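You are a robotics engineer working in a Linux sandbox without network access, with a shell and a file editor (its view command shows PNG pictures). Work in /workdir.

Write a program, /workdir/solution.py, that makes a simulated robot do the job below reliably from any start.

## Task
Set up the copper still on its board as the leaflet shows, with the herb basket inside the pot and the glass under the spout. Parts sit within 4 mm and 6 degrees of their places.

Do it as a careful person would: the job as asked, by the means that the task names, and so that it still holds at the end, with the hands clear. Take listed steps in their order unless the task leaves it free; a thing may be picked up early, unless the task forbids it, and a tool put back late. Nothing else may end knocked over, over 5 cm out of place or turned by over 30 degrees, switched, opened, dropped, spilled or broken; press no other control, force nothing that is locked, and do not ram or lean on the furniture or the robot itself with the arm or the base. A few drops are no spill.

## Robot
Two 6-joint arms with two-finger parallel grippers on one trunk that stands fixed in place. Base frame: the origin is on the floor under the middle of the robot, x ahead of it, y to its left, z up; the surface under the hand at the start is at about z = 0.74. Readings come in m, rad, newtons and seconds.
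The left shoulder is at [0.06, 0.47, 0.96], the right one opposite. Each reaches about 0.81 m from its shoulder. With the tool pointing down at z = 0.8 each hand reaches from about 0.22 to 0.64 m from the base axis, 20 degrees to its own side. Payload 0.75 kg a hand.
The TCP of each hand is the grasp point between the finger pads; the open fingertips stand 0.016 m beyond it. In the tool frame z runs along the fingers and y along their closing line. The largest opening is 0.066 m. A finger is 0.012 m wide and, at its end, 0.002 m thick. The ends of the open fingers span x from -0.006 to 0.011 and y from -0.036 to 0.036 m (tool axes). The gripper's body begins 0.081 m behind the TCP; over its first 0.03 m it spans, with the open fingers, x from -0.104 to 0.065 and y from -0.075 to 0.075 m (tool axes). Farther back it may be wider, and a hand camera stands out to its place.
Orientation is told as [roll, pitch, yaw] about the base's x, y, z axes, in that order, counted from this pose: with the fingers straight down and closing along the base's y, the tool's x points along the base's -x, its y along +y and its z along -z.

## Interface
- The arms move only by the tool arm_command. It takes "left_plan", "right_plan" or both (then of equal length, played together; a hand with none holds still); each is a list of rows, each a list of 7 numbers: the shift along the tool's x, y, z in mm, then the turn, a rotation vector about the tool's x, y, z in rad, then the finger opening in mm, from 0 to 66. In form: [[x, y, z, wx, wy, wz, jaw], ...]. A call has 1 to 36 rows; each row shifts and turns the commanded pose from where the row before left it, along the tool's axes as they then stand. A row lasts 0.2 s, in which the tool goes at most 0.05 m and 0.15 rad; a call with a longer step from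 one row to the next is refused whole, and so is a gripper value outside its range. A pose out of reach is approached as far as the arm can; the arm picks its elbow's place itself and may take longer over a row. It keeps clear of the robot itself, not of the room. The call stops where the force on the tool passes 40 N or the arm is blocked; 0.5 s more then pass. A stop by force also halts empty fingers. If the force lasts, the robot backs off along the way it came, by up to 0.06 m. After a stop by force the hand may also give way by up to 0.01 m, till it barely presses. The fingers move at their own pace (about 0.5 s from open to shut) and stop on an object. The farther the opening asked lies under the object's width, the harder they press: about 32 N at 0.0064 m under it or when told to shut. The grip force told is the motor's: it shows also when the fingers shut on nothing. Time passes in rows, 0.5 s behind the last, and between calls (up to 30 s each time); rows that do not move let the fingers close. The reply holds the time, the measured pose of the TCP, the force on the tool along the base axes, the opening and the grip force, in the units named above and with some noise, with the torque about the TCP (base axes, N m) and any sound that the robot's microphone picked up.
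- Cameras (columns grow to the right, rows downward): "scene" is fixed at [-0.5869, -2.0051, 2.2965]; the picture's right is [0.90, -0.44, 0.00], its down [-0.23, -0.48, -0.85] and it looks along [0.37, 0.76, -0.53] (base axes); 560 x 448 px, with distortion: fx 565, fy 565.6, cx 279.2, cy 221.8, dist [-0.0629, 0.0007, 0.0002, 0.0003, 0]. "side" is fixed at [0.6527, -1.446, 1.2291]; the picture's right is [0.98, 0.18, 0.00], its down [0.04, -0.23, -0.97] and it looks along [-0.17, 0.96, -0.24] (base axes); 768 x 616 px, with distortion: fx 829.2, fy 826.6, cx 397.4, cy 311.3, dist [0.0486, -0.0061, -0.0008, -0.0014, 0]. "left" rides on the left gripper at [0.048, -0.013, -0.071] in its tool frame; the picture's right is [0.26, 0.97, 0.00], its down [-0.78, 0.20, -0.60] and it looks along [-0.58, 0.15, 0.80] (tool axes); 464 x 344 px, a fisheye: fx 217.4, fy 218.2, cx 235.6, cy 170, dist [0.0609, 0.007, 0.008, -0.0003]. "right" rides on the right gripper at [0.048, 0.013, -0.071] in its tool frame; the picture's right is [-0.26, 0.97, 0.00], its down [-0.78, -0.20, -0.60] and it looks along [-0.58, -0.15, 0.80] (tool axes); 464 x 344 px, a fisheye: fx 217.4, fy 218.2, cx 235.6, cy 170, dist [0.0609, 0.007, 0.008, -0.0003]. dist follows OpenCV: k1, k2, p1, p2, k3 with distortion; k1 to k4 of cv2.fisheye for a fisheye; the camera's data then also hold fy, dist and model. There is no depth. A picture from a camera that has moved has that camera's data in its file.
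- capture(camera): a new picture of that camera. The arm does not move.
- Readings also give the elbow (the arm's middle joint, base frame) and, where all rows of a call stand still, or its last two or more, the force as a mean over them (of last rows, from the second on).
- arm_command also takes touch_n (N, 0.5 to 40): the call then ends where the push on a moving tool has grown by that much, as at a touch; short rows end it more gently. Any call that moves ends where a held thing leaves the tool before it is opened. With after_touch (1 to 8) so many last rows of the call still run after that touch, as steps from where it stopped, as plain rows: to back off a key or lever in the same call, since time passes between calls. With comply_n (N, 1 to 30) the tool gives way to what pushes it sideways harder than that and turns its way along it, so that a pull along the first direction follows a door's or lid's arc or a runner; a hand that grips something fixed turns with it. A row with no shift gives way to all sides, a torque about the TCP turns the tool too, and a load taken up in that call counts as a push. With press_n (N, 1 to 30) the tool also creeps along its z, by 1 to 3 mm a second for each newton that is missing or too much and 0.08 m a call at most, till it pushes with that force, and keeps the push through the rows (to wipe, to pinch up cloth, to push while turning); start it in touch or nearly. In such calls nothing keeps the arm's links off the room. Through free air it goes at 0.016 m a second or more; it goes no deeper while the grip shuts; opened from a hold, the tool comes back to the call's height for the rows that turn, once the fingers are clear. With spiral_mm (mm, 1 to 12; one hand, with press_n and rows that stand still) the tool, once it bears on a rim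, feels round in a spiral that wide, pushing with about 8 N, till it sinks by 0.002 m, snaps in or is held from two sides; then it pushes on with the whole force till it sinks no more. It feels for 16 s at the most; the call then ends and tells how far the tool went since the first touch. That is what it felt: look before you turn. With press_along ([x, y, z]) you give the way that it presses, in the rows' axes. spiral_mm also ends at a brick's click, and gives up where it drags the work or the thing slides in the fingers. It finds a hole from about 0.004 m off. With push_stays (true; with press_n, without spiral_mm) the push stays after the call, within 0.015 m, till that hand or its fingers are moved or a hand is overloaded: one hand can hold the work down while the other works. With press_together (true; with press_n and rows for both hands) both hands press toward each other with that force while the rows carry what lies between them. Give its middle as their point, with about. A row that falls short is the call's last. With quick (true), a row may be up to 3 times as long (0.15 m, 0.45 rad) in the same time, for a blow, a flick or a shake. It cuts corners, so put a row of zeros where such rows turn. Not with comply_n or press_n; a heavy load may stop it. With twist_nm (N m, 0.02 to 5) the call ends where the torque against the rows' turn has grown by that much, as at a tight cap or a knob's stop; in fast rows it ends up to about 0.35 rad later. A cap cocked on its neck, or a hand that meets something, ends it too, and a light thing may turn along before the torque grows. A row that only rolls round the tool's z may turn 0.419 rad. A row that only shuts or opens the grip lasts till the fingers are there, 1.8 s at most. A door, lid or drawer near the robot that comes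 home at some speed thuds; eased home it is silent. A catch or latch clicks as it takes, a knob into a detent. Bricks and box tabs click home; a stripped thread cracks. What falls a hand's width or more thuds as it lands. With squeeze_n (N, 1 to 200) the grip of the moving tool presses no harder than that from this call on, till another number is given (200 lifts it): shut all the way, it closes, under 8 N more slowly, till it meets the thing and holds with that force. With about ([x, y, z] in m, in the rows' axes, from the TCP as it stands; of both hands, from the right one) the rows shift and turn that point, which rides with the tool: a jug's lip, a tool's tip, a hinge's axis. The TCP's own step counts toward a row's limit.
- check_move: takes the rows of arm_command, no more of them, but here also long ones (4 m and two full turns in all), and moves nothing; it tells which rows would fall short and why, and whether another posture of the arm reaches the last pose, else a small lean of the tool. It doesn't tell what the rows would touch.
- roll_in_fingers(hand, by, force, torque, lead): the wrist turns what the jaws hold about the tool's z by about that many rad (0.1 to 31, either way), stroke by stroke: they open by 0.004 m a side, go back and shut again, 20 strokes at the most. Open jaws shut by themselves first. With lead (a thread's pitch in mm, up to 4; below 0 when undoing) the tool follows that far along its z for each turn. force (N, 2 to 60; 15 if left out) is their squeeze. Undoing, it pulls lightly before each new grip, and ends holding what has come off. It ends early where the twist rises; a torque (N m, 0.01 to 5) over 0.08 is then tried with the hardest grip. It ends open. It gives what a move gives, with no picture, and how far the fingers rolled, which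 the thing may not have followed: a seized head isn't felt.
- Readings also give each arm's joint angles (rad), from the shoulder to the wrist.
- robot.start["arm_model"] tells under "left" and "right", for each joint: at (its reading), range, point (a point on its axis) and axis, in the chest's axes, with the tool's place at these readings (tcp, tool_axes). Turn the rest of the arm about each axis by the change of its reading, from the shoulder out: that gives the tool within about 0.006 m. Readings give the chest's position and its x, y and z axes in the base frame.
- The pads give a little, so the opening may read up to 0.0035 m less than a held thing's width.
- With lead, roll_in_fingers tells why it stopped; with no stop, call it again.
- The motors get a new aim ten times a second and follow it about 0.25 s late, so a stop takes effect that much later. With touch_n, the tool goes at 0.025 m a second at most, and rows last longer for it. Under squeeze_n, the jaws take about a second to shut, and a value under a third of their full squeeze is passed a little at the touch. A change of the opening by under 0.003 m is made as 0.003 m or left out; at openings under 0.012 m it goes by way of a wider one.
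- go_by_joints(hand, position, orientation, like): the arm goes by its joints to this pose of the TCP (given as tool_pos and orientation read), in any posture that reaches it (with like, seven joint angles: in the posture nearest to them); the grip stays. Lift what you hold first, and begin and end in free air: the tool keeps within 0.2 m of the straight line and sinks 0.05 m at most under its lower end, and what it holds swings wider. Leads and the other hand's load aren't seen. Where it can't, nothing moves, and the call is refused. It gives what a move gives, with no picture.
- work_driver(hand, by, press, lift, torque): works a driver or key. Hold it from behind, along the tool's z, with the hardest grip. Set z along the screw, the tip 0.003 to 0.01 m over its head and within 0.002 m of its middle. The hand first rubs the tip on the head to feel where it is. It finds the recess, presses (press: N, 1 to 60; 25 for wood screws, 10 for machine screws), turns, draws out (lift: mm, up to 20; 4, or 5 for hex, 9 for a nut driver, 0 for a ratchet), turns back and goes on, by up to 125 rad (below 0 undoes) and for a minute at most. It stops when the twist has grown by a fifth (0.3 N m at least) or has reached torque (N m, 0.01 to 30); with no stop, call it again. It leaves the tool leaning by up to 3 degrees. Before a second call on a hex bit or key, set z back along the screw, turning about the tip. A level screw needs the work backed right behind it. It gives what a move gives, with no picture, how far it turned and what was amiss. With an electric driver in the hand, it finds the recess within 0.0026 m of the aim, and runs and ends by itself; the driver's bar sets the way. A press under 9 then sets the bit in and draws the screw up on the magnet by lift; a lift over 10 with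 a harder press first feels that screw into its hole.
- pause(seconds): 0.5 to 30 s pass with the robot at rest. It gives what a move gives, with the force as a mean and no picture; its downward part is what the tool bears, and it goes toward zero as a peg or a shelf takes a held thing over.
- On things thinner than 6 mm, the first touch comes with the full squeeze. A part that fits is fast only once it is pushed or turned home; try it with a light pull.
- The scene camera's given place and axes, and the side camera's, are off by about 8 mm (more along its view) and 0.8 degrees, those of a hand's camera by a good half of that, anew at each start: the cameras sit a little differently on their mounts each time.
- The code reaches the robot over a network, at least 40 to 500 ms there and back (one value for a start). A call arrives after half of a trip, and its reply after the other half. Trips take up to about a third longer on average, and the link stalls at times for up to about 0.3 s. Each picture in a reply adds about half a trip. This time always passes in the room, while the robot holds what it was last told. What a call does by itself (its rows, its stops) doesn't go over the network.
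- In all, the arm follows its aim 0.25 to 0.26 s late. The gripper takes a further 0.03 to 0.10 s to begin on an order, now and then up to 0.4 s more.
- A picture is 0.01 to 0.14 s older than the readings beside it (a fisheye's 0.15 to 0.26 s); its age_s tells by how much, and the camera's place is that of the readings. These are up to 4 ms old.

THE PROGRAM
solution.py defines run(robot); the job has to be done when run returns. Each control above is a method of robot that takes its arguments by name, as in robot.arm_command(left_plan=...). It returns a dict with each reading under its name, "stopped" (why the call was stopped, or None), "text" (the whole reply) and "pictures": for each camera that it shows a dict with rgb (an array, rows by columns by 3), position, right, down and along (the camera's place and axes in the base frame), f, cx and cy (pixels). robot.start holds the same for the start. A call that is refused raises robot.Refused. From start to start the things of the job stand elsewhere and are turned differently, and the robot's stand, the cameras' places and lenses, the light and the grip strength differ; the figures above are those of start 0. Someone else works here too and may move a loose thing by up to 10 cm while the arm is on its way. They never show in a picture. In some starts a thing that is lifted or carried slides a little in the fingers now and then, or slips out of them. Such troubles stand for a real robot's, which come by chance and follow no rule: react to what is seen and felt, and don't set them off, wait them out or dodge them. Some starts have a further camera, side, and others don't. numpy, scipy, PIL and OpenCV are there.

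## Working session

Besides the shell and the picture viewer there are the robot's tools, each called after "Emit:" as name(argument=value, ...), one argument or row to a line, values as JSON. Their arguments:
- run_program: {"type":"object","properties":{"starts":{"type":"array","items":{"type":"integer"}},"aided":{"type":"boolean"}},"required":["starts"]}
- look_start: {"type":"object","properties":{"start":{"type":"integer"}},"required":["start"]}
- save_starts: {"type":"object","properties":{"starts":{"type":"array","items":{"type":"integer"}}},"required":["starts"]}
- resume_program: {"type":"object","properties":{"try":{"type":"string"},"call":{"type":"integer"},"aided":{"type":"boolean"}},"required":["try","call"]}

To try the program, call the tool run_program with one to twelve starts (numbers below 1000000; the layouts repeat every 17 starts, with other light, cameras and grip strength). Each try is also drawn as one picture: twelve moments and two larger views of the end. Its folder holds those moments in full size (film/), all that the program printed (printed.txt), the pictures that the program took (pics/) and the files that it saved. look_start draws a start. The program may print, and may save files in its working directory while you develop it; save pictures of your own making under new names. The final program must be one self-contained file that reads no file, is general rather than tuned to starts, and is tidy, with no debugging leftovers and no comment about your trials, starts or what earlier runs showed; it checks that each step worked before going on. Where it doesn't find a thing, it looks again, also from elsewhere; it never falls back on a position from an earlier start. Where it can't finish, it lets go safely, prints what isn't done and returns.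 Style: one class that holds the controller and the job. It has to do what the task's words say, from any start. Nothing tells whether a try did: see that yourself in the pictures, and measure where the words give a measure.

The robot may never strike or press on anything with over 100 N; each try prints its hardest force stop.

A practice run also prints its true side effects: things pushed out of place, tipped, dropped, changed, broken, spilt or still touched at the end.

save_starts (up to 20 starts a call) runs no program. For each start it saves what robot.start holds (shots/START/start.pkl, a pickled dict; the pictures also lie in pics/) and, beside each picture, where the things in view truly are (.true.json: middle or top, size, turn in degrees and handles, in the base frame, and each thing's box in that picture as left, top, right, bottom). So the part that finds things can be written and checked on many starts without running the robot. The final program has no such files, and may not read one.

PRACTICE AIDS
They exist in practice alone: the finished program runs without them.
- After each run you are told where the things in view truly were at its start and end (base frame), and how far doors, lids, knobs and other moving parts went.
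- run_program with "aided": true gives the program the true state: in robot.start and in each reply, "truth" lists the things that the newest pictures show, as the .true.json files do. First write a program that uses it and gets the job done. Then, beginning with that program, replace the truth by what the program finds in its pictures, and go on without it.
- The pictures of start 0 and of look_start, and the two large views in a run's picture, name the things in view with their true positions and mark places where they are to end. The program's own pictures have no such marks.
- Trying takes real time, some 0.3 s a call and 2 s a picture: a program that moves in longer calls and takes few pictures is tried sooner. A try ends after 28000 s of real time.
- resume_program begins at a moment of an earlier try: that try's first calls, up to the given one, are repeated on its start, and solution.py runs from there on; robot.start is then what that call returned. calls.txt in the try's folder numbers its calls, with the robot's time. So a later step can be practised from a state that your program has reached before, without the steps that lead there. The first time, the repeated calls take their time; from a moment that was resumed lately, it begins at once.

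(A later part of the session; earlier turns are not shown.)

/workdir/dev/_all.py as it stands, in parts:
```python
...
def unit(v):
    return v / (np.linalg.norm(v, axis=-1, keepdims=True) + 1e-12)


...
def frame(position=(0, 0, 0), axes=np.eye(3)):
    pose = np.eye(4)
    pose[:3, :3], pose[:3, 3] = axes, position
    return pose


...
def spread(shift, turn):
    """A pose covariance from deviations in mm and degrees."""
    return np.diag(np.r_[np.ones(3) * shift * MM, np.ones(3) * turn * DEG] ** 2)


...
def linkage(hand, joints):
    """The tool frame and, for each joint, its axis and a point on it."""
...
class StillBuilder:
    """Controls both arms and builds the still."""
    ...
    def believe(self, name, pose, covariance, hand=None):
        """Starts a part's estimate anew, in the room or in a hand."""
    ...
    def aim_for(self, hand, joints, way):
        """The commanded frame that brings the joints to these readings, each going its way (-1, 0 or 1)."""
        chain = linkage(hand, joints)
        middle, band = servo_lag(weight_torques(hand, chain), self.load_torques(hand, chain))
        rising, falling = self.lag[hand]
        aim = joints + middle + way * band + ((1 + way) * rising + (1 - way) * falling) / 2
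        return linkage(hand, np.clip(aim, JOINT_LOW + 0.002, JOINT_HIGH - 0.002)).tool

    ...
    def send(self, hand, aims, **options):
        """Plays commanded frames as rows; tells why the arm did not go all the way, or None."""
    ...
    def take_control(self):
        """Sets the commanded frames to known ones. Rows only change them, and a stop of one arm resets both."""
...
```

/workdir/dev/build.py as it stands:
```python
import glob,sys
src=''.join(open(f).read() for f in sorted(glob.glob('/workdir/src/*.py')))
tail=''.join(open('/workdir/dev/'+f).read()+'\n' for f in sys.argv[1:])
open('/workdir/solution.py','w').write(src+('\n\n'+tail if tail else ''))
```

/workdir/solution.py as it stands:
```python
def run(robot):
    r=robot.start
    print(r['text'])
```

```bash
cd /workdir; cat > dev/tail_probe.py <<'E'
np.set_printoptions(precision=3,suppress=True,linewidth=200)
def run(robot):
    pics={h:robot.capture(camera=h)['pictures'][h] for h in HANDS}
    start=dict(robot.start); start['pictures']=pics
    R=SimpleNamespace(start=start,arm_command=robot.arm_command,go_by_joints=robot.go_by_joints,capture=robot.capture,Refused=robot.Refused)
    B=StillBuilder(R); h='left'; B.jaw[h]=0
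    B.believe('trivet',frame([0,0,.03]),spread(1,1),h)
    B.take_control()
    def report(tag,why=None):
        F=np.array(B.reading[h+'_force']); w=linkage(h,B.joints[h]).wrist-SHOULDER[h]
        print(tag,'q',B.joints[h][1:3],'Fr %.0f |F| %.0f'%(F@unit(w),np.linalg.norm(F)),why and why[:22])
    report('start')
    def go(d1,d2):
        q=B.joints[h].copy(); d=np.array([0,d1,d2,0,-d1-d2,0]); way=np.sign(d)
        aims=[B.aim_for(h,q+d*t,way) for t in np.linspace(0,1,6)]
        why=B.send(h,aims); report(f'{d1:+.3f} {d2:+.3f}',why)
        B.send(h,[B.aim_for(h,B.joints[h],0)]*3); report('   rest      ')
    go(-.05,0)
    for d in ((-.02,0),(0,.02),(0,-.02),(.02,0),(-.01,-.01),(.01,.01),(-.01,.02),(.01,-.02),(-.02,.04),(.02,-.04)): go(*d)
E
python dev/build.py tail_probe.py
```

```text
(no output)
```

Emit:
resume_program(
  try="042_start226",
  call=205,
)

```text
start 226: the program ran to its end; ended at 528 s after 34 calls; force stops 5, the hardest at 40 N; side effects: hs trivet is still touched; picture: runs/045_start226/film.png
truly, at the start (base frame, m): still board middle [0.546, 0.04, 0.798], turned 176.0 degrees; spirit burner middle [0.332, 0.143, 0.761], turned -32.0 degrees; still trivet middle [0.307, 0.375, 0.773], turned 33.0 degrees; copper still pot middle [0.545, 0.291, 0.792], turned -71.0 degrees; herb basket middle [0.699, 0.274, 0.772], turned -147.0 degrees; onion shaped still head middle [0.647, 0.506, 0.791], turned 121.0 degrees; little green glass middle [0.349, -0.112, 0.767], turned -49.0 degrees; worm cooler middle [0.402, -0.396, 0.788], turned -2.0 degrees; swan neck pipe middle [0.595, -0.296, 0.82], turned -66.0 degrees; dial thermometer middle [0.482, -0.321, 0.761], turned 4.0 degrees; thermometer holder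 middle [0.465, -0.185, 0.753], turned -90.0 degrees; pipe rest middle [0.597, -0.299, 0.791], turned -66.0 degrees
truly, at the end (base frame, m): still board middle [0.546, 0.04, 0.798], turned 176.0 degrees; spirit burner middle [0.623, 0.015, 0.779], turned 23.0 degrees; still trivet middle [0.629, 0.003, 0.853], turned -62.0 degrees; copper still pot middle [0.545, 0.291, 0.792], turned -71.0 degrees; herb basket middle [0.699, 0.274, 0.772], turned -147.0 degrees; onion shaped still head middle [0.647, 0.506, 0.791], turned 121.0 degrees; little green glass middle [0.349, -0.112, 0.767], turned -49.0 degrees; worm cooler middle [0.402, -0.396, 0.788], turned -2.0 degrees; swan neck pipe middle [0.595, -0.296, 0.82], turned -66.0 degrees; dial thermometer middle [0.482, -0.321, 0.761], turned 4.0 degrees; thermometer holder middle [0.465, -0.185, 0.753], turned -90.0 degrees; leaflet middle [0.85, -0.032, 0.873], turned -84.0 degrees; pipe rest middle [0.597, -0.299, 0.791], turned -66.0 degrees; yard rosemary jar lid middle [0.9, -0.33, 0.832], turned -90.0 degrees
start q [1.124 0.546] Fr -25 |F| 25 None
-0.050 +0.000 q [1.08  0.531] Fr 36 |F| 37 None
   rest       q [1.079 0.532] Fr 1 |F| 3 None
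-0.020 +0.000 q [1.078 0.501] Fr -5 |F| 11 None
   rest       q [1.07  0.528] Fr 20 |F| 20 None
+0.000 +0.020 q [1.066 0.544] Fr 12 |F| 13 None
   rest       q [1.069 0.539] Fr -0 |F| 3 None
+0.000 -0.020 q [1.075 0.499] Fr -23 |F| 23 None
   rest       q [1.074 0.498] Fr 12 |F| 12 None
+0.020 +0.000 q [1.098 0.491] Fr -20 |F| 21 None
   rest       q [1.093 0.512] Fr 11 |F| 12 None
-0.010 -0.010 q [1.082 0.518] Fr -12 |F| 12 stopped in row 3 (left
   rest       q [1.082 0.519] Fr -10 |F| 11 None
+0.010 +0.010 q [1.085 0.546] Fr -3 |F| 4 None
   rest       q [1.088 0.539] Fr -14 |F| 14 None
-0.010 +0.020 q [1.083 0.535] Fr -29 |F| 29 stopped in row 6 (left
   rest       q [1.085 0.531] Fr 8 |F| 9 None
+0.010 -0.020 q [1.101 0.501] Fr -39 |F| 39 None
   rest       q [1.101 0.497] Fr -14 |F| 14 None
-0.020 +0.040 q [1.106 0.469] Fr -25 |F| 25 stopped in row 6 (left
   rest       q [1.107 0.459] Fr -24 |F| 24 None
+0.020 -0.040 q [1.137 0.403] Fr -17 |F| 17 None
   rest       q [1.132 0.416] Fr 11 |F| 12 None
```

```bash
cd /workdir; ls src dev | head -150; wc -l src/*; cat src/6c_move*
```

```text
dev:
_all.py
a.png
a.txt
b.png
ba.pkl
ba.py
ba2.pkl
ba2.py
build.py
c.png
c1.py
cfg.py
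coarse.pkl
crop.py
d1.py
d2.py
e1.py
e2.py
e27.py
e28.py
e29.py
e3.py
e30.py
e31.py
e32.py
e33.py
e34.py
e35.py
e4.py
e5.py
e6.py
e7.py
ed.py
ends.py
ends.txt
ends2.py
ends_all.txt
ends_old.txt
f1.py
f2.py
f3.py
f4.py
fb.py
fm.py
fr.py
fr2.py
geom.py
h1.py
k1.py
k2.py
k3.py
k4.py
lg.sh
lib.py
low1.py
low2.py
m0.png
m1.png
m1.py
m2.png
m2.py
m3.py
m4.py
m_basket.png
m_board.png
m_burner.png
m_cooler.png
m_glass.png
m_head.png
m_pipe.png
m_pot.png
m_rest.png
m_thermometer.png
m_trivet.png
mc1.py
mc1a.txt
mc1b.txt
mc2.py
mem.txt
off.py
p1.py
p2.py
p2a.txt
p2b.txt
p3.py
p4.py
p5.py
p6.py
p7.py
par.json
pl.py
q1.py
q2.py
q3.py
r1.py
r2.py
r3.py
recs.pkl
s1.py
s2.py
s_a.txt
s_b.txt
s_c.txt
s_d.txt
s_e.txt
shapes.py
sheet.py
so.pkl
so1.py
so2.py
so3.py
so3a.txt
so3b.txt
solution_023.py
solution_034.py
solution_037.py
solution_042.py
sum.py
sv.py
t1.py
t2.py
t3.py
t4.py
t5.py
t6.py
t7.py
t8.py
tail_log.py
tail_palm.py
tail_probe.py
tail_survey.py
tail_x.py
th1.py
th10.py
th2.py
th3.py
th4.py
th5.py
th6.py
th6_0.npy
th6_1.5.npy
th6_3.npy
th6_6.npy
th7.py
th8.py
th9.py
th_out.pkl
th_rows.pkl
tour_005_start12.pkl
   292 src/1_geometry.py
    90 src/2_parts.py
   159 src/3_arm.py
   275 src/4_vision.py
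   199 src/5_grasps.py
   273 src/6a_belief.py
   224 src/6b_find.py
   206 src/6c_move.py
   239 src/6d_plan.py
   557 src/6e_job.py
  2514 total

    # ------------------------------------------------------------ moving

    def postures(self, hand, tools):
        """The true joint angles for true tool frames."""
        return joints_for(hand, inverse(self.arm_base(hand)) @ tools)

    def strains(self, hand, tools, spare=0.0):
        return strain(self.postures(hand, tools) - self.arm_errors(hand)[1], spare)

    def reading_for(self, hand, tool):
        """The joint readings at which the tool is truly at a frame."""
        _, zero, _, _, flange, wander, _ = self.arm_errors(hand)
        true = joints = self.postures(hand, tool @ inverse(nudge(flange + wander)))
        for _ in range(2):
            joints = true - self.joint_slack(hand, joints)[0]
        return joints - zero

    def aim_for(self, hand, joints, way):
        """The commanded frame that brings the joints to these readings, each going its way (-1, 0 or 1)."""
        chain = linkage(hand, joints)
        middle, band = servo_lag(weight_torques(hand, chain), self.load_torques(hand, chain))
        rising, falling = self.lag[hand]
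        aim = joints + middle + way * band + ((1 + way) * rising + (1 - way) * falling) / 2
        return linkage(hand, np.clip(aim, JOINT_LOW + 0.002, JOINT_HIGH - 0.002)).tool

    def note(self, reply):
        self.reading = reply
        for hand in HANDS:
            self.moved_to(hand, self.read_joints(hand))
            self.width[hand] = reply[hand + "_grip_width"]

    def send(self, hand, aims, **options):
        """Plays commanded frames as rows; tells why the arm did not go all the way, or None."""
        frames = [self.command[hand]]
        for aim in aims:
            frames += between(frames[-1], aim, 0.048, 0.145)
        for first in range(0, len(frames) - 1, 36):
            batch = frames[first:first + 37]
            rows = [[*(gap(a, b) / [MM, MM, MM, 1, 1, 1]).tolist(), float(self.jaw[hand] / MM)]
                    for a, b in zip(batch, batch[1:])]
            self.note(self.robot.arm_command(**{hand + "_plan": rows}, **options))
            self.command[hand] = batch[-1]
            why = self.reading["stopped"] or "out of reach" in self.reading["text"] and "out of reach"
            if why:
                self.take_control()
                return why
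        return None

    def drive(self, hand, stages, pace=1.0, learn=True):
        """Moves through stages of true tool frames, easing in and out of each, and comes to rest at the last.

        The joints' friction alone can set off a stop by force; if nothing presses then, the rest is done slower.
        """
        aims, joints = [], self.joints[hand]
        for stage in stages:
            path = np.array([joints] + [self.reading_for(hand, tool) for tool in stage])
            tools = [linkage(hand, q).tool for q in path]
            steps = [np.linalg.norm(gap(a, b).reshape(2, 3), axis=1) / [0.034, 0.12] for a, b in zip(tools, tools[1:])]
            length = np.r_[0, np.cumsum(np.max(steps, 1) + 1e-9)]
            t = np.linspace(0, 1, int(1.5 * length[-1] / pace) + 2)
            rows = np.transpose([np.interp(length[-1] * t * t * (3 - 2 * t), length, column) for column in path.T])
            ways = np.sign(np.diff(rows, axis=0)) * (np.ptp(rows, axis=0) > 0.0006)
            aims += [self.aim_for(hand, q, way) for q, way in zip(rows[1:], ways)]
            joints = rows[-1]
        why = self.send(hand, aims + [aims[-1]] * 2 + [self.aim_for(hand, joints, 0)])
        if why and "force" in why and pace > 0.25 and np.linalg.norm(self.reading[hand + "_force"]) < FRICTION:
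            _, i, j = min((np.linalg.norm(self.reading_for(hand, tool) - self.joints[hand]), i, j)
                          for i, stage in enumerate(stages) for j, tool in enumerate(stage))
            return self.drive(hand, [stages[i][j:], *stages[i + 1:]], pace / 2, learn)
        if why:
            raise Stopped(hand, why)
        if learn:
            miss = np.clip(joints - self.joints[hand], -0.03, 0.03)
            self.lag[hand] += 0.7 * miss * np.array([ways[-1] > 0, ways[-1] < 0])
            self.lag[hand] = np.clip(self.lag[hand], -MOST_LAG, MOST_LAG)

    def glide(self, hand, tool, pace=0.5, learn=True):
        """Moves the tool on a straight line."""
        self.drive(hand, [between(self.tool(hand), tool, 0.008, 0.05)], pace, learn)

    def settle(self, hand, tool, tolerance, pace=0.5):
        """Glides to a frame, and makes up for what the soft joints fell short of it."""
        for _ in range(4):
            self.glide(hand, tool, pace)
            if np.linalg.norm(gap(self.tool(hand), tool) * [1, 1, 1, 0.05, 0.05, 0.05]) < tolerance:
                break

    def unsteadiness(self, hand):
        """By what factor a stretched arm comes to rest less exactly than a bent one."""
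        return np.clip(0.9 / max(self.joints[hand][2] - CROOK, 0.1), 1, 1.6) ** 2

    def set_jaw(self, hand, opening, **options):
        self.jaw[hand] = float(np.clip(opening, 0, OPEN))
        self.send(hand, [self.command[hand]] * 3, **options)

    def take_control(self):
        """Sets the commanded frames to known ones. Rows only change them, and a stop of one arm resets both."""
        for hand in HANDS:
            aim = self.command[hand] = self.aim_for(hand, self.joints[hand], 0)
            with suppress(self.robot.Refused):
                self.note(self.robot.go_by_joints(
                    hand=hand, position=aim[:3, 3].tolist(), like=np.insert(self.joints[hand], 2, 0).tolist(),
                    orientation=Rotation.from_matrix(aim[:3, :3] @ FINGERS_DOWN).as_euler("xyz").tolist()))

    # ------------------------------------------------------------ routes

    def clouds(self, without=()):
        """Points on all parts that stand on the table."""
        return np.concatenate([[UP * TABLE], self.unsafe] + [
            apply(self.pose(name), SHAPES[name].cloud) for name in self.anchor
            if name not in without and name not in self.held_by])

    def scene(self, hand, without=()):
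        """Points on everything that a hand has to keep clear of."""
        other, load = OTHER[hand], self.load_of(OTHER[hand])
        scene = np.r_[self.clouds(without), arm_cloud(other, self.tool(other), self.width[other])]
        return scene if load is None or load in without else np.r_[scene, apply(self.pose(load), SHAPES[load].cloud)]

    def sweep(self, hand, start, goal, tipping):
        """Tool frames on the way by the joints, or None. A load is tipped at most so much more than the ends ask."""
        first, last = self.postures(hand, np.array([start, goal]))
        base, tools = self.arm_base(hand), []
        for t in np.linspace(0, 1, int(np.abs((last - first) * [1, 1, 1, 0.5, 0.5, 0.4]).max() / 0.03) + 2)[1:]:
            tool = base @ linkage(hand, first + t * (last - first)).tool
            up = tool[:3, :3] @ unit((1 - t) * start[2, :3] + t * goal[2, :3])
            excess = np.arccos(np.clip(up[2], -1, 1)) - tipping
            if excess > 0:
                righted = rotation(unit(np.cross(up, UP)) * excess) @ tool[:3, :3]
                tool = frame(apply(tool, -UP * WRIST), righted) @ frame(UP * WRIST)
            tools.append(tool)
        steps = np.abs(np.diff(np.r_[[first], self.postures(hand, np.array(tools))], axis=0))
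        easy = np.isfinite(self.strains(hand, np.array(tools), -0.1))
        cramped = easy.argmax()  # the way may lead out of a cramped posture, but not into one
        return tools if easy[max(cramped, 2):].all() and steps[cramped:].max() < 0.25 and steps.max() < 0.5 else None

    def escapes(self, hand, tool):
        """Frames above a tool frame and drawn back from it."""
        inward = unit((SHOULDER[hand] - apply(tool, -UP * WRIST)) * [1, 1, 0])
        shifts = [(0.04, 0), (0.09, 0), (0.16, 0), (0.05, 0.04), (0.11, 0.06), (0.19, 0.08), (0.27, 0.13), (0.02, 0.1),
                  (0.1, 0.17)]
        tools = np.array([frame(UP * up + inward * back) @ tool for up, back in shifts] + [backed(tool, 0.07)])
        return list(tools[np.isfinite(self.strains(hand, tools))])

    def route(self, hand, goal, margin=0.02, tipping=np.pi):
        """Stages from here to a goal, over a few frames whose sweeps are free, or None.

        The way is the shortest one, or with a load one that stays low and off the table's edge.
        """
        start, scene, name = self.tool(hand), self.scene(hand), self.load_of(hand)
        load = name and (SHAPES[name], self.own_pose(name))
        nodes = [start, goal, *self.escapes(hand, start), *self.escapes(hand, goal)] + [PARK[hand]] * (not name)
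        width = max(self.width[hand], self.jaw[hand])
        ends = [(end, room(hand, end, width, scene, load)) for end in (start, goal)]

        def is_free(tool):
            needed = min(clear - 1.5 * MM + 0.2 * np.linalg.norm(gap(end, tool) * [1, 1, 1, 0.1, 0.1, 0.1])
                         for end, clear in ends)
            return room(hand, tool, width, scene, load) >= min(margin, needed)

        joints = self.postures(hand, np.array(nodes))
        lengths = np.linalg.norm((joints[:, None] - joints) * [1, 1, 1, 0.3, 0.3, 0.2], axis=-1) + 0.08
        if load:
            risks = np.array([fall_cost(name, node @ load[1]) for node in nodes])
            lengths *= 1 + risks[:, None] + risks
        for i, node in enumerate(nodes[2:], 2):
            if not is_free(node):
                lengths[i], lengths[:, i] = np.inf, np.inf
        sweeps = {}
        while True:
            before = dijkstra(lengths, indices=0, return_predecessors=True)[1]
            if before[1] < 0:
                return None
            legs = [(before[1], 1)]
            while legs[0][0] != 0:
                legs.insert(0, (before[legs[0][0]], legs[0][0]))
            for leg in (leg for leg in legs if leg not in sweeps):
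                tools = self.sweep(hand, nodes[leg[0]], nodes[leg[1]], tipping)
                if tools is None or not all(is_free(tool) for tool in tools[1::4] + tools):
                    lengths[leg] = np.inf
                    break
                sweeps[leg] = tools
            else:
                return [sweeps[leg] for leg in legs]

    def travel(self, hand, goal):
        """Takes the widest free way to a goal, slower where it is narrow, and keeps a load level if it can."""
        name = self.load_of(hand)
        limit = MOST_TIPPING.get(name, np.pi) if self.dead_ends[name] < 4 else np.pi
        for tipping in [t for t in (0, 25 * DEG, np.pi) if t <= limit] if name else [np.pi]:
            for margin, pace in ((0.02, 0.75 if name else 1.0), (0.012, 0.75), (0.007, 0.6), (0.003, 0.4)):
                stages = self.route(hand, goal, margin, tipping)
                if stages:
                    return self.drive(hand, stages, pace)
        self.dead_ends[name] += 1
        raise Failure(f"the {hand} arm finds no free way")

    def park(self, hand):
        """Takes a hand to its side of the table; a load stays as level as it is."""
        goal = PARK[hand]
        if self.load_of(hand):
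            axes = frame(axes=self.tool(hand)[:3, :3])
            goals = np.array([frame(goal[:3, 3] + [0.08, 0, 0]) @ spin(angle) @ axes for angle in AZIMUTHS])
            goal = goals[self.strains(hand, goals).argmin()]
        if np.linalg.norm(gap(self.tool(hand), goal)[:3]) > 0.03:
            self.travel(hand, goal)
```

```bash
cd /workdir; cat src/3_arm*; cat src/6a_belief*
```

```text
# ---------------------------------------------------------------- the arms

HANDS = ("left", "right")
OTHER = {"left": "right", "right": "left"}
SIDE = {"left": 1, "right": -1}
SHOULDER = {hand: np.array([0.06, 0.47 * SIDE[hand], 0.96]) for hand in HANDS}
SENSE = {"left": np.array([-1, 1, 1, -1, 1, -1]), "right": np.ones(6)}
UPPER_ARM, FOREARM, WRIST = np.array([0.06, 0, 0.3]), 0.3, 0.2
LINK_RADIUS = 0.052
CROOK = np.arctan2(UPPER_ARM[0], UPPER_ARM[2])
JOINT_LOW = np.array([-3.054, -1.815, 0.035, -3.054, -1.833, -3.054])
JOINT_HIGH = np.array([3.054, 1.222, 3.107, 3.054, 2.199, 3.054])
FINGERS_DOWN = np.diag([-1.0, 1, -1])
OPEN = 0.066


def aimed(azimuth, tilt):
    """Tool axes: fingers down, then tilted toward the azimuth; they close level."""
    return rotation([0, 0, azimuth]) @ rotation([0, -tilt, 0]) @ FINGERS_DOWN


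def linkage(hand, joints):
    """The tool frame and, for each joint, its axis and a point on it."""
    q = joints * SENSE[hand]
    waist = rotation([0, 0, q[0]])
    elbow = SHOULDER[hand] + waist @ rotation([0, q[1], 0]) @ UPPER_ARM
    forearm = waist @ rotation([0, q[1] + q[2], 0])
    wrist = elbow + FOREARM * forearm[:, 2]
    rolled = forearm @ rotation([0, 0, q[3]])
    axes = rolled @ rotation([0, q[4], 0]) @ rotation([0, 0, q[5]])
    return SimpleNamespace(
        tool=frame(wrist + WRIST * axes[:, 2], axes), elbow=elbow, wrist=wrist,
        axes=np.array([UP, waist[:, 1], waist[:, 1], forearm[:, 2], rolled[:, 1], axes[:, 2]]) * SENSE[hand][:, None],
        points=np.array([SHOULDER[hand], SHOULDER[hand], elbow, wrist, wrist, wrist]))


def joints_for(hand, tools):
    """The joint angles for tool frames, elbow up; an unreachable frame gives a straight arm."""
    wrist = tools[..., :3, 3] - WRIST * tools[..., :3, 2] - SHOULDER[hand]
    x, y, z = np.moveaxis(wrist, -1, 0)
    upper = np.linalg.norm(UPPER_ARM)
    bend = np.arccos(np.clip((x * x + y * y + z * z - upper ** 2 - FOREARM ** 2) / (2 * upper * FOREARM), -1, 1))
    waist = np.arctan2(y, x)
    pitch = np.arctan2(np.hypot(x, y), z) - np.arctan2(FOREARM * np.sin(bend), upper + FOREARM * np.cos(bend))
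    cw, sw, cp, sp = np.cos(waist), np.sin(waist), np.cos(pitch + bend), np.sin(pitch + bend)
    forearm = np.stack([np.stack(row, -1) for row in
                        [(cw * cp, sw * cp, -sp), (-sw, cw, 0 * cw), (cw * sp, sw * sp, cp)]], -2)
    rest = forearm @ tools[..., :3, :3]
    return SENSE[hand] * np.stack([
        waist, pitch - CROOK, bend + CROOK, np.arctan2(rest[..., 1, 2], rest[..., 0, 2]),
        np.arccos(np.clip(rest[..., 2, 2], -1, 1)), np.arctan2(rest[..., 2, 1], -rest[..., 2, 0])], -1)


def strain(joints, spare=0.0):
    """How awkward postures are: infinite at the limits, and near a straight elbow or wrist."""
    bend, wrist = joints[..., 2] - CROOK, joints[..., 4]
    room = np.minimum(joints - JOINT_LOW, JOINT_HIGH - joints).min(-1)
    cost = (6 * np.maximum(1.0 - bend, 0) ** 2 + 8 * np.maximum(0.55 - wrist, 0) ** 2 + (room < 0.04)
            + 4 * np.maximum(0.5 - room, 0) ** 2 + np.abs(joints) @ [0, 0, 0, 0.03, 0, 0.02])
    return np.where((bend > 0.36 + spare) & (wrist > 0.2 + spare) & (room > 0.012 + 0.6 * spare), cost, np.inf)


def torques_of(chain, centre, mass):
    arms = centre - chain.points
    return 9.8 * mass * (chain.axes[:, 1] * arms[:, 0] - chain.axes[:, 0] * arms[:, 1])


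def weight_torques(hand, chain):
    """What the weight of the links asks of each joint, in N m."""
    return (torques_of(chain, (SHOULDER[hand] + chain.elbow) / 2, 0.8) * (np.arange(6) < 2)
            + torques_of(chain, (chain.elbow + chain.wrist) / 2, 0.8) * (np.arange(6) < 3)
            + torques_of(chain, apply(chain.tool, np.array([-0.01, 0, -0.12])), 0.7))


def shoulder_torques(hand, tools, mass):
    """What the arm and a load at the tool ask of the shoulder, in N m, for many tool frames."""
    joints = joints_for(hand, tools) * SENSE[hand]
    outward = np.stack([np.cos(joints[..., 0]), np.sin(joints[..., 0])], -1)
    elbow = np.linalg.norm(UPPER_ARM) * np.sin(joints[..., 1] + CROOK)
    wrist, palm, load = ((((tools @ [0, 0, -back, 1])[..., :2] - SHOULDER[hand][:2]) * outward).sum(-1)
                         for back in (WRIST, 0.12, 0))
    return 9.8 * (0.8 * elbow + 0.4 * wrist + 0.7 * palm + mass * load)


def servo_lag(weight, load):
    """How far a joint's aim has to lead it: the middle of its band of friction, and half that band's width."""
    middle = -np.array([0, 2, 2, 0, 1, 0]) - [0, 3.4, 3, 0, 0, 0] * weight - [0, 3.8, 4.4, 100, 27, 96] * load
    band = np.array([2.3, 7.5, 6.5, 2.5, 3, 1]) + [0, 1.85, 0, 0, 0, 0] * np.abs(weight + load)
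    return middle / 1000, band / 1000


# The finger on the tool's +y side; y counts from the opening at the fingertips.
FINGER_PIECES = [
    [(-2, 0, 16), (8, 0, 16), (-2, 2, 16), (8, 2, 16), (19, 5.5, -38), (19, 25.7, -38),
     (-27, 7, -54), (-27, 14, -54), (-12, 26, -54), (19, 31, -54)],
    [(x, y, z) for x, z in [(19.5, -38), (24, -45), (26, -52), (24, -58), (0, -58)] for y in (6.5, 31)],
    [(x, y, z) for x in (-28, 20) for y in (7, 34) for z in (-54, -90)],
]
FINGER_EDGES = [  # two ends and the way out of the finger
    [(-1.8, 0, 16), (-26.9, 7, -53), (-1, -1, 0)],
    [(-2, 0, 16), (7.9, 0.1, 16), (0, -1, 1)],
    [(8, 2.1, 16), (18.6, 25.7, -37.9), (1, 1, 0.5)],
    [(9.7, 6.4, -43.6), (4.6, 3.5, -17), (-1, -1, 0)],
]


def finger(side):
    mirror = np.array([1, side, 1])
    model = shape(*[convex(np.array(piece) * mirror) for piece in FINGER_PIECES])
    model.hulls = [np.concatenate([crease[0] for crease in s.creases]) for s in model.solids]
    return model


def finger_edges(width):
    """The straight edges of both fingers, by which a hand's camera finds its own place."""
    creases = [straight_crease(*(np.array([a, b]) * MM + [0, width / 2, 0]) * [1, side, 1],
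                               np.array(out) * [1, side, 1], 1.5 * MM)
               for a, b, out in FINGER_EDGES for side in (1, -1)]
    model = shape(solid([], creases, None, np.zeros(3), np.zeros(3)))
    model.solids = ()
    return model


FINGER = {side: finger(side) for side in (1, -1)}
PALM_PIECES = [  # the rail, the wrist, the camera on its bracket, and the fisheye
    [(x, y, z) for x in (-32, 28) for y in (-75, 75) for z in (-100, -81)],
    [(x, y, z) for x in (-32, 28) for y in (-30, 30) for z in (-215, -100)],
    [(x, y, z) for x, z in [(-30, -112), (-30, -146), (-100, -100), (-112, -128), (-75, -146)] for y in (-23, 23)],
    [(x, y, z) for x, z in [(66, -79), (56, -66), (28, -80), (28, -90), (50, -89)] for y in (-24, 24)],
]
PALM = shape(*map(convex, PALM_PIECES))
PALM_CORNERS = np.concatenate(PALM_PIECES) * MM
FINGER_CORNERS = np.concatenate(FINGER_PIECES) * MM


def hand_pieces(tool, width):
    """The shapes of a hand, each with its frame."""
    return [(PALM, tool)] + [(FINGER[side], tool @ frame([0, side * width / 2, 0])) for side in (1, -1)]


FINGER_DISTANCE = distance_table(FINGER[1], 1.5 * MM)
PALM_DISTANCE = distance_table(PALM, 2 * MM)


def hand_room(tool, width, points):
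    """The least distance of points from a hand."""
    local = apply(inverse(tool), points)
    local = local[((local > PALM.low - 0.03) & (local < [0.095, 0.105, 0.045])).all(1)]
    if not len(local):
        return 0.03
    beside = np.c_[local[:, 0], np.abs(local[:, 1]) - width / 2, local[:, 2]]
    return min(PALM_DISTANCE(local).min(), FINGER_DISTANCE(beside).min())


def finger_corners(width):
    corners = FINGER_CORNERS + [0, width / 2, 0]
    return np.r_[corners, corners * [1, -1, 1]]


# ---------------------------------------------------------------- the job

# Expected errors of an arm: its base, joint zeros, joint sag per N m, joint play, flange,
# a wander that changes with the posture, and the camera's mount.
ARM_ERRORS = block_diag(spread(12, 0.5), np.diag((np.array([1.5, 2.5, 2, 2.5, 3.5, 2.5]) * DEG) ** 2),
                        np.diag((np.array([0.01, 0.4, 0.4, 1.5, 2, 1]) * DEG) ** 2),
                        np.diag((np.array([0.01, 0.01, 0.01, 0.3, 0.3, 0.3]) * DEG) ** 2),
                        spread(1.5, 0.3), spread(0.7, 0.2), spread(5, 0.5))
PICTURE_ERROR = spread(0.15, 0.1)
SEEN = 0.55  # the share of a part's outline that a picture has to bear out
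SEEN_BY = {"basket": 0.5}
UNSURE = 0.42  # under this share, a part is not where it is thought to be
SUSPECT = 0.5
MOST_DOUBT = 25 * DEG  # with more doubt about its turn, a part's outline would fit anything
FRICTION = 22  # newtons that the force reading may show with nothing touched
MOST_LAG = 0.05  # radians by which a joint's aim may be learnt to lead it
EASY_TORQUE = 9.1  # N m that a shoulder lifts without trouble
# How far a part may be tipped on its way: some would spill, and the heavy ones would swing in the fingers.
MOST_TIPPING = {"burner": 0, "basket": 0, "pot": 25 * DEG, "cooler": 25 * DEG}
PARK = {hand: frame([0.3, 0.44 * SIDE[hand], 1.1], aimed(-0.15 * SIDE[hand], 0.3)) for hand in HANDS}
# The left hand's places for a first look round: x, y, z, azimuth and tilt. The first ones face the table's middle.
SURVEY = [(0.47, 0.17, 0.99, -85, 25), (0.39, 0.1, 0.99, -45, 22), (0.36, 0.02, 0.99, -10, 28),
          (0.37, 0.2, 0.97, -15, 3), (0.42, 0.27, 0.97, 55, 15), (0.39, 0.42, 0.97, 10, 5), (0.54, 0.2, 0.97, -5, 25),
          (0.57, 0.43, 0.97, 0, 18), (0.56, 0.38, 0.97, -115, 12), (0.38, 0.4, 0.97, -90, 15)]
SURVEY_SHIFT = np.array([-0.015, 0.035, 0.015])
REACH = 0.75  # how far along the table the fingertips get from their shoulder
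SEAT_REACH = 0.735  # how far from a shoulder a part can still be seated
NEARBY = list(product((-0.075, 0, 0.075), (-0.075, 0, 0.075), [0]))
EVERYWHERE = list(product(np.arange(0.26, 0.8, 0.075), np.arange(-0.675, 0.7, 0.075), [0]))
MOST_STEPS = 24  # for one part


class Failure(Exception):
    """A step cannot go on as planned."""


class Impasse(Exception):
    """The job cannot be finished."""


class Lost(Failure):
    """A part is not where it was thought to be."""

    def __init__(self, name):
        super().__init__(f"the {name} is not where it was")
        self.name = name


class Stopped(Failure):
    """An arm did not go all the way."""

    def __init__(self, hand, why):
        super().__init__(f"the {hand} arm was stopped: {why}")
        self.hand = hand


class StillBuilder:
    """Controls both arms and builds the still."""

    def __init__(self, robot):
        self.robot = robot
        self.reading = robot.start
        self.slot = {hand: 42 * i + np.arange(42) for i, hand in enumerate(HANDS)}
        self.slot.update({name: 84 + 6 * i + np.arange(6) for i, name in enumerate(SHAPES)})
        self.anchor = {}  # poses of the known parts: in the room, or in the tool frame while held
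        self.held_by = {}
        self.clarity = {}
        self.last_seen = {}
        self.unproven = set()  # found by a search, and not borne out by a new picture yet
        self.mirages = {name: [] for name in SHAPES}
        self.suspicion = dict.fromkeys(SHAPES, 0.0)  # grows while pictures do not bear a part out
        self.searches = dict.fromkeys(SHAPES, 0)
        self.unsafe = np.zeros((0, 3))
        self.done = set()
        self.attempt = None  # the hand and the tool frame that the present step is after
        self.shunned = {hand: [] for hand in HANDS}
        self.dead_ends = Counter()  # how often no way was found with a part in the fingers
        self.pulls = 0
        self.easy_torque = dict.fromkeys(HANDS, EASY_TORQUE)
        self.joints = {hand: self.read_joints(hand) for hand in HANDS}
        self.width = {hand: self.reading[hand + "_grip_width"] for hand in HANDS}
        self.jaw = dict.fromkeys(HANDS, OPEN)
        self.command = {hand: self.read_pose(hand) for hand in HANDS}
        self.lag = {hand: np.zeros((2, 6)) for hand in HANDS}
        self.rated_mount = {hand: inverse(self.read_pose(hand)) @ camera_frame(self.reading["pictures"][hand])
                            for hand in HANDS}
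        self.gain = {hand: max(1.0, 150 / np.percentile(self.reading["pictures"][hand]["rgb"], 70))
                     for hand in HANDS}  # brightens a dark camera's pictures
        self.forget()

    # ------------------------------------------------------------ what is known

    def forget(self):
        self.state = np.zeros(84 + 6 * len(SHAPES))
        self.doubt = block_diag(ARM_ERRORS, ARM_ERRORS, np.zeros((6 * len(SHAPES),) * 2))

    def read_pose(self, hand):
        axes = Rotation.from_euler("xyz", self.reading[hand + "_orientation"]).as_matrix() @ FINGERS_DOWN
        return frame(self.reading[hand + "_tool_pos"], axes)

    def read_joints(self, hand):
        return joints_for(hand, self.read_pose(hand))

    def arm_errors(self, hand):
        return self.state[self.slot[hand]].reshape(7, 6)

    def load_of(self, hand):
        return next((name for name, holder in self.held_by.items() if holder == hand), None)

    def load_torques(self, hand, chain):
        name = self.load_of(hand)
        if name is None:
            return np.zeros(6)
        return torques_of(chain, apply(chain.tool @ self.anchor[name], PARTS[name].centre), PARTS[name].mass)

    def joint_slack(self, hand, joints):
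        """What the arm's weight adds to its joints, and the two terms that it is made of."""
        _, _, sag, play, *_ = self.arm_errors(hand)
        chain = linkage(hand, joints)
        torque = weight_torques(hand, chain) + self.load_torques(hand, chain)
        side = np.tanh(torque / 0.04)
        return sag * torque + play * side, torque, side

    def arm_base(self, hand):
        return frame(SHOULDER[hand]) @ nudge(self.arm_errors(hand)[0]) @ frame(-SHOULDER[hand])

    def tool_slopes(self, hand, joints=None):
        """The true tool frame, and its twist for a change of the state."""
        joints = self.joints[hand] if joints is None else joints
        _, zero, _, _, flange, wander, _ = self.arm_errors(hand)
        slack, torque, side = self.joint_slack(hand, joints + zero)
        chain = linkage(hand, joints + zero + slack)
        axes = chain.tool[:3, :3]
        by_joint = np.c_[np.cross(chain.axes, chain.tool[:3, 3] - chain.points) @ axes, chain.axes @ axes].T
        slopes = np.zeros((6, len(self.state)))
        slopes[:, self.slot[hand][:36]] = np.c_[carried(frame(-SHOULDER[hand]) @ chain.tool), by_joint,
                                                by_joint * torque, by_joint * side, np.eye(6), np.eye(6)]
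        return self.arm_base(hand) @ chain.tool @ nudge(flange + wander), slopes

    def tool(self, hand, joints=None):
        return self.tool_slopes(hand, joints)[0]

    def mount(self, hand):
        return self.rated_mount[hand] @ nudge(self.arm_errors(hand)[6])

    def camera_slopes(self, hand):
        tool, slopes = self.tool_slopes(hand)
        slopes = carried(self.mount(hand)) @ slopes
        slopes[:, self.slot[hand][36:]] = np.eye(6)
        return tool @ self.mount(hand), slopes

    def own_pose(self, name):
        return self.anchor[name] @ nudge(self.state[self.slot[name]])

    def part_slopes(self, name):
        pose, slopes = self.own_pose(name), np.zeros((6, len(self.state)))
        if name in self.held_by:
            tool, slopes = self.tool_slopes(self.held_by[name])
            pose, slopes = tool @ pose, carried(pose) @ slopes
        slopes[:, self.slot[name]] = np.eye(6)
        return pose, slopes

    def pose(self, name):
        return self.part_slopes(name)[0]

    def seen_from(self, hand, name):
        """A part's pose in a camera's frame, and its twist for a change of the state."""
        camera, camera_slopes = self.camera_slopes(hand)
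        pose, slopes = self.part_slopes(name)
        pose = inverse(camera) @ pose
        return pose, slopes - carried(pose) @ camera_slopes

    def fingers_from(self, hand):
        pose, slopes = inverse(self.mount(hand)), np.zeros((6, len(self.state)))
        slopes[:, self.slot[hand][36:]] = -carried(pose)
        return pose, slopes

    def believe(self, name, pose, covariance, hand=None):
        """Starts a part's estimate anew, in the room or in a hand."""
        slot = self.slot[name]
        self.anchor[name], self.state[slot], self.suspicion[name] = pose, 0, 0.0
        self.doubt[slot], self.doubt[:, slot] = 0, 0
        self.doubt[np.ix_(slot, slot)] = covariance
        self.held_by.pop(name, None)
        if hand:
            self.held_by[name] = hand

    def loosen(self, name, covariance):
        self.doubt[np.ix_(self.slot[name], self.slot[name])] += covariance

    def moved_to(self, hand, joints):
        """Notes new joint readings; the arm's wander renews with the way it has gone."""
        kept = np.exp(-np.linalg.norm(joints - self.joints[hand]) / 0.6)
        slot = self.slot[hand][30:36]
        self.state[slot] *= kept
        self.doubt[slot] *= kept
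        self.doubt[:, slot] *= kept
        self.doubt[np.ix_(slot, slot)] += (1 - kept ** 2) * ARM_ERRORS[30:36, 30:36]
        self.joints[hand] = joints

    def absorb(self, fit, predict, error=PICTURE_ERROR):
        """Iterated Kalman update with a fit; `predict` gives the fitted pose and its slopes from the state."""
        before = self.state.copy()
        for _ in range(3 if fit.doubt > 5 else 1):
            pose, slopes = predict()
            shared = self.doubt @ slopes.T
            gain = shared @ np.linalg.inv(np.eye(6) + fit.information @ (slopes @ shared + error))
            miss = gap(pose, fit.pose) + slopes @ (self.state - before)
            self.state = before + gain @ (fit.information @ miss + fit.pull)
        self.doubt = self.doubt - gain @ fit.information @ shared.T
        self.doubt = (self.doubt + self.doubt.T) / 2

    def screens(self, hand, without=()):
        """Everything that may hide a part from a hand's camera, in that camera's frame."""
        back = inverse(self.camera_slopes(hand)[0])
        other = OTHER[hand]
        return ([(SHAPES[name], back @ self.pose(name), 0.3 * MM) for name in self.anchor if name not in without]
                + [(model, back @ pose, 2 * MM) for model, pose in hand_pieces(self.tool(other), self.width[other])])

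    def study_fingers(self, hand, view):
        pose, slopes = self.fingers_from(hand)
        fit = fit_shape(view, finger_edges(self.width[hand]), pose, slopes @ self.doubt @ slopes.T + PICTURE_ERROR)
        if fit and fit.support > SEEN:
            self.absorb(fit, lambda: self.fingers_from(hand))

    def study(self, hand, view, names=None):
        """Fits the known parts to a picture, the largest first, and tells for each that is in view how it went."""
        def apparent_size(name):
            middle = apply(self.seen_from(hand, name)[0], middle_of(name))
            return np.linalg.norm(SHAPES[name].high - SHAPES[name].low) / np.linalg.norm(middle)

        sizes = {name: apparent_size(name) for name in self.anchor if names is None or name in names}
        fits = {}
        for name in sorted((name for name in sizes if sizes[name] > 0.16), key=lambda name: -sizes[name]):
            pose, slopes = self.seen_from(hand, name)
            if in_view(view, apply(pose, SHAPES[name].cloud)).mean() < 0.08:
                continue
            error = PICTURE_ERROR + (dial_error(pose) if name == "thermometer" else 0)
            fit = fit_shape(view, SHAPES[name], pose, slopes @ self.doubt @ slopes.T + error,
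                            self.screens(hand, [name]))
            if fit and fit.count >= 20:
                fit.good = fit.support > SEEN_BY.get(name, SEEN) - 0.05 * (fit.doubt < 3) and fit.surprise < 9
                if fit.good:
                    self.absorb(fit, lambda: self.seen_from(hand, name), error)
                fits[name] = fit
        return fits

    def picture(self, hand):
        """Takes a picture; the view keeps the posture in which it was taken."""
        picture = self.robot.capture(camera=hand)["pictures"][hand]
        self.moved_to(hand, joints_for(hand, camera_frame(picture) @ inverse(self.rated_mount[hand])))
        view = make_view(picture, self.gain[hand])
        view.hand, view.joints = hand, dict(self.joints)
        return view

    def look(self, hand, names=None):
        view = self.picture(hand)
        mask_fingers(view, self.mount(hand), self.width[hand])
        view.fits = self.study(hand, view, names)
        view.camera = self.camera_slopes(hand)[0]
        self.unproven -= {name for name, fit in view.fits.items() if fit.good}
        if any(fit.support > 0.7 for fit in view.fits.values()):
            for name, fit in view.fits.items():
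                weight = 2 if name == "board" and fit.count > 100 else min(fit.count / 50, 1)
                self.suspicion[name] = max(self.suspicion[name] + weight * (0.45 - fit.support), 0)
        if "cooler" in self.held_by and "cooler" in view.fits:
            self.follow_spout(view)
        return view

    def suspects(self):
        return [name for name in self.anchor if self.suspicion[name] > SUSPECT and name not in self.held_by]
```

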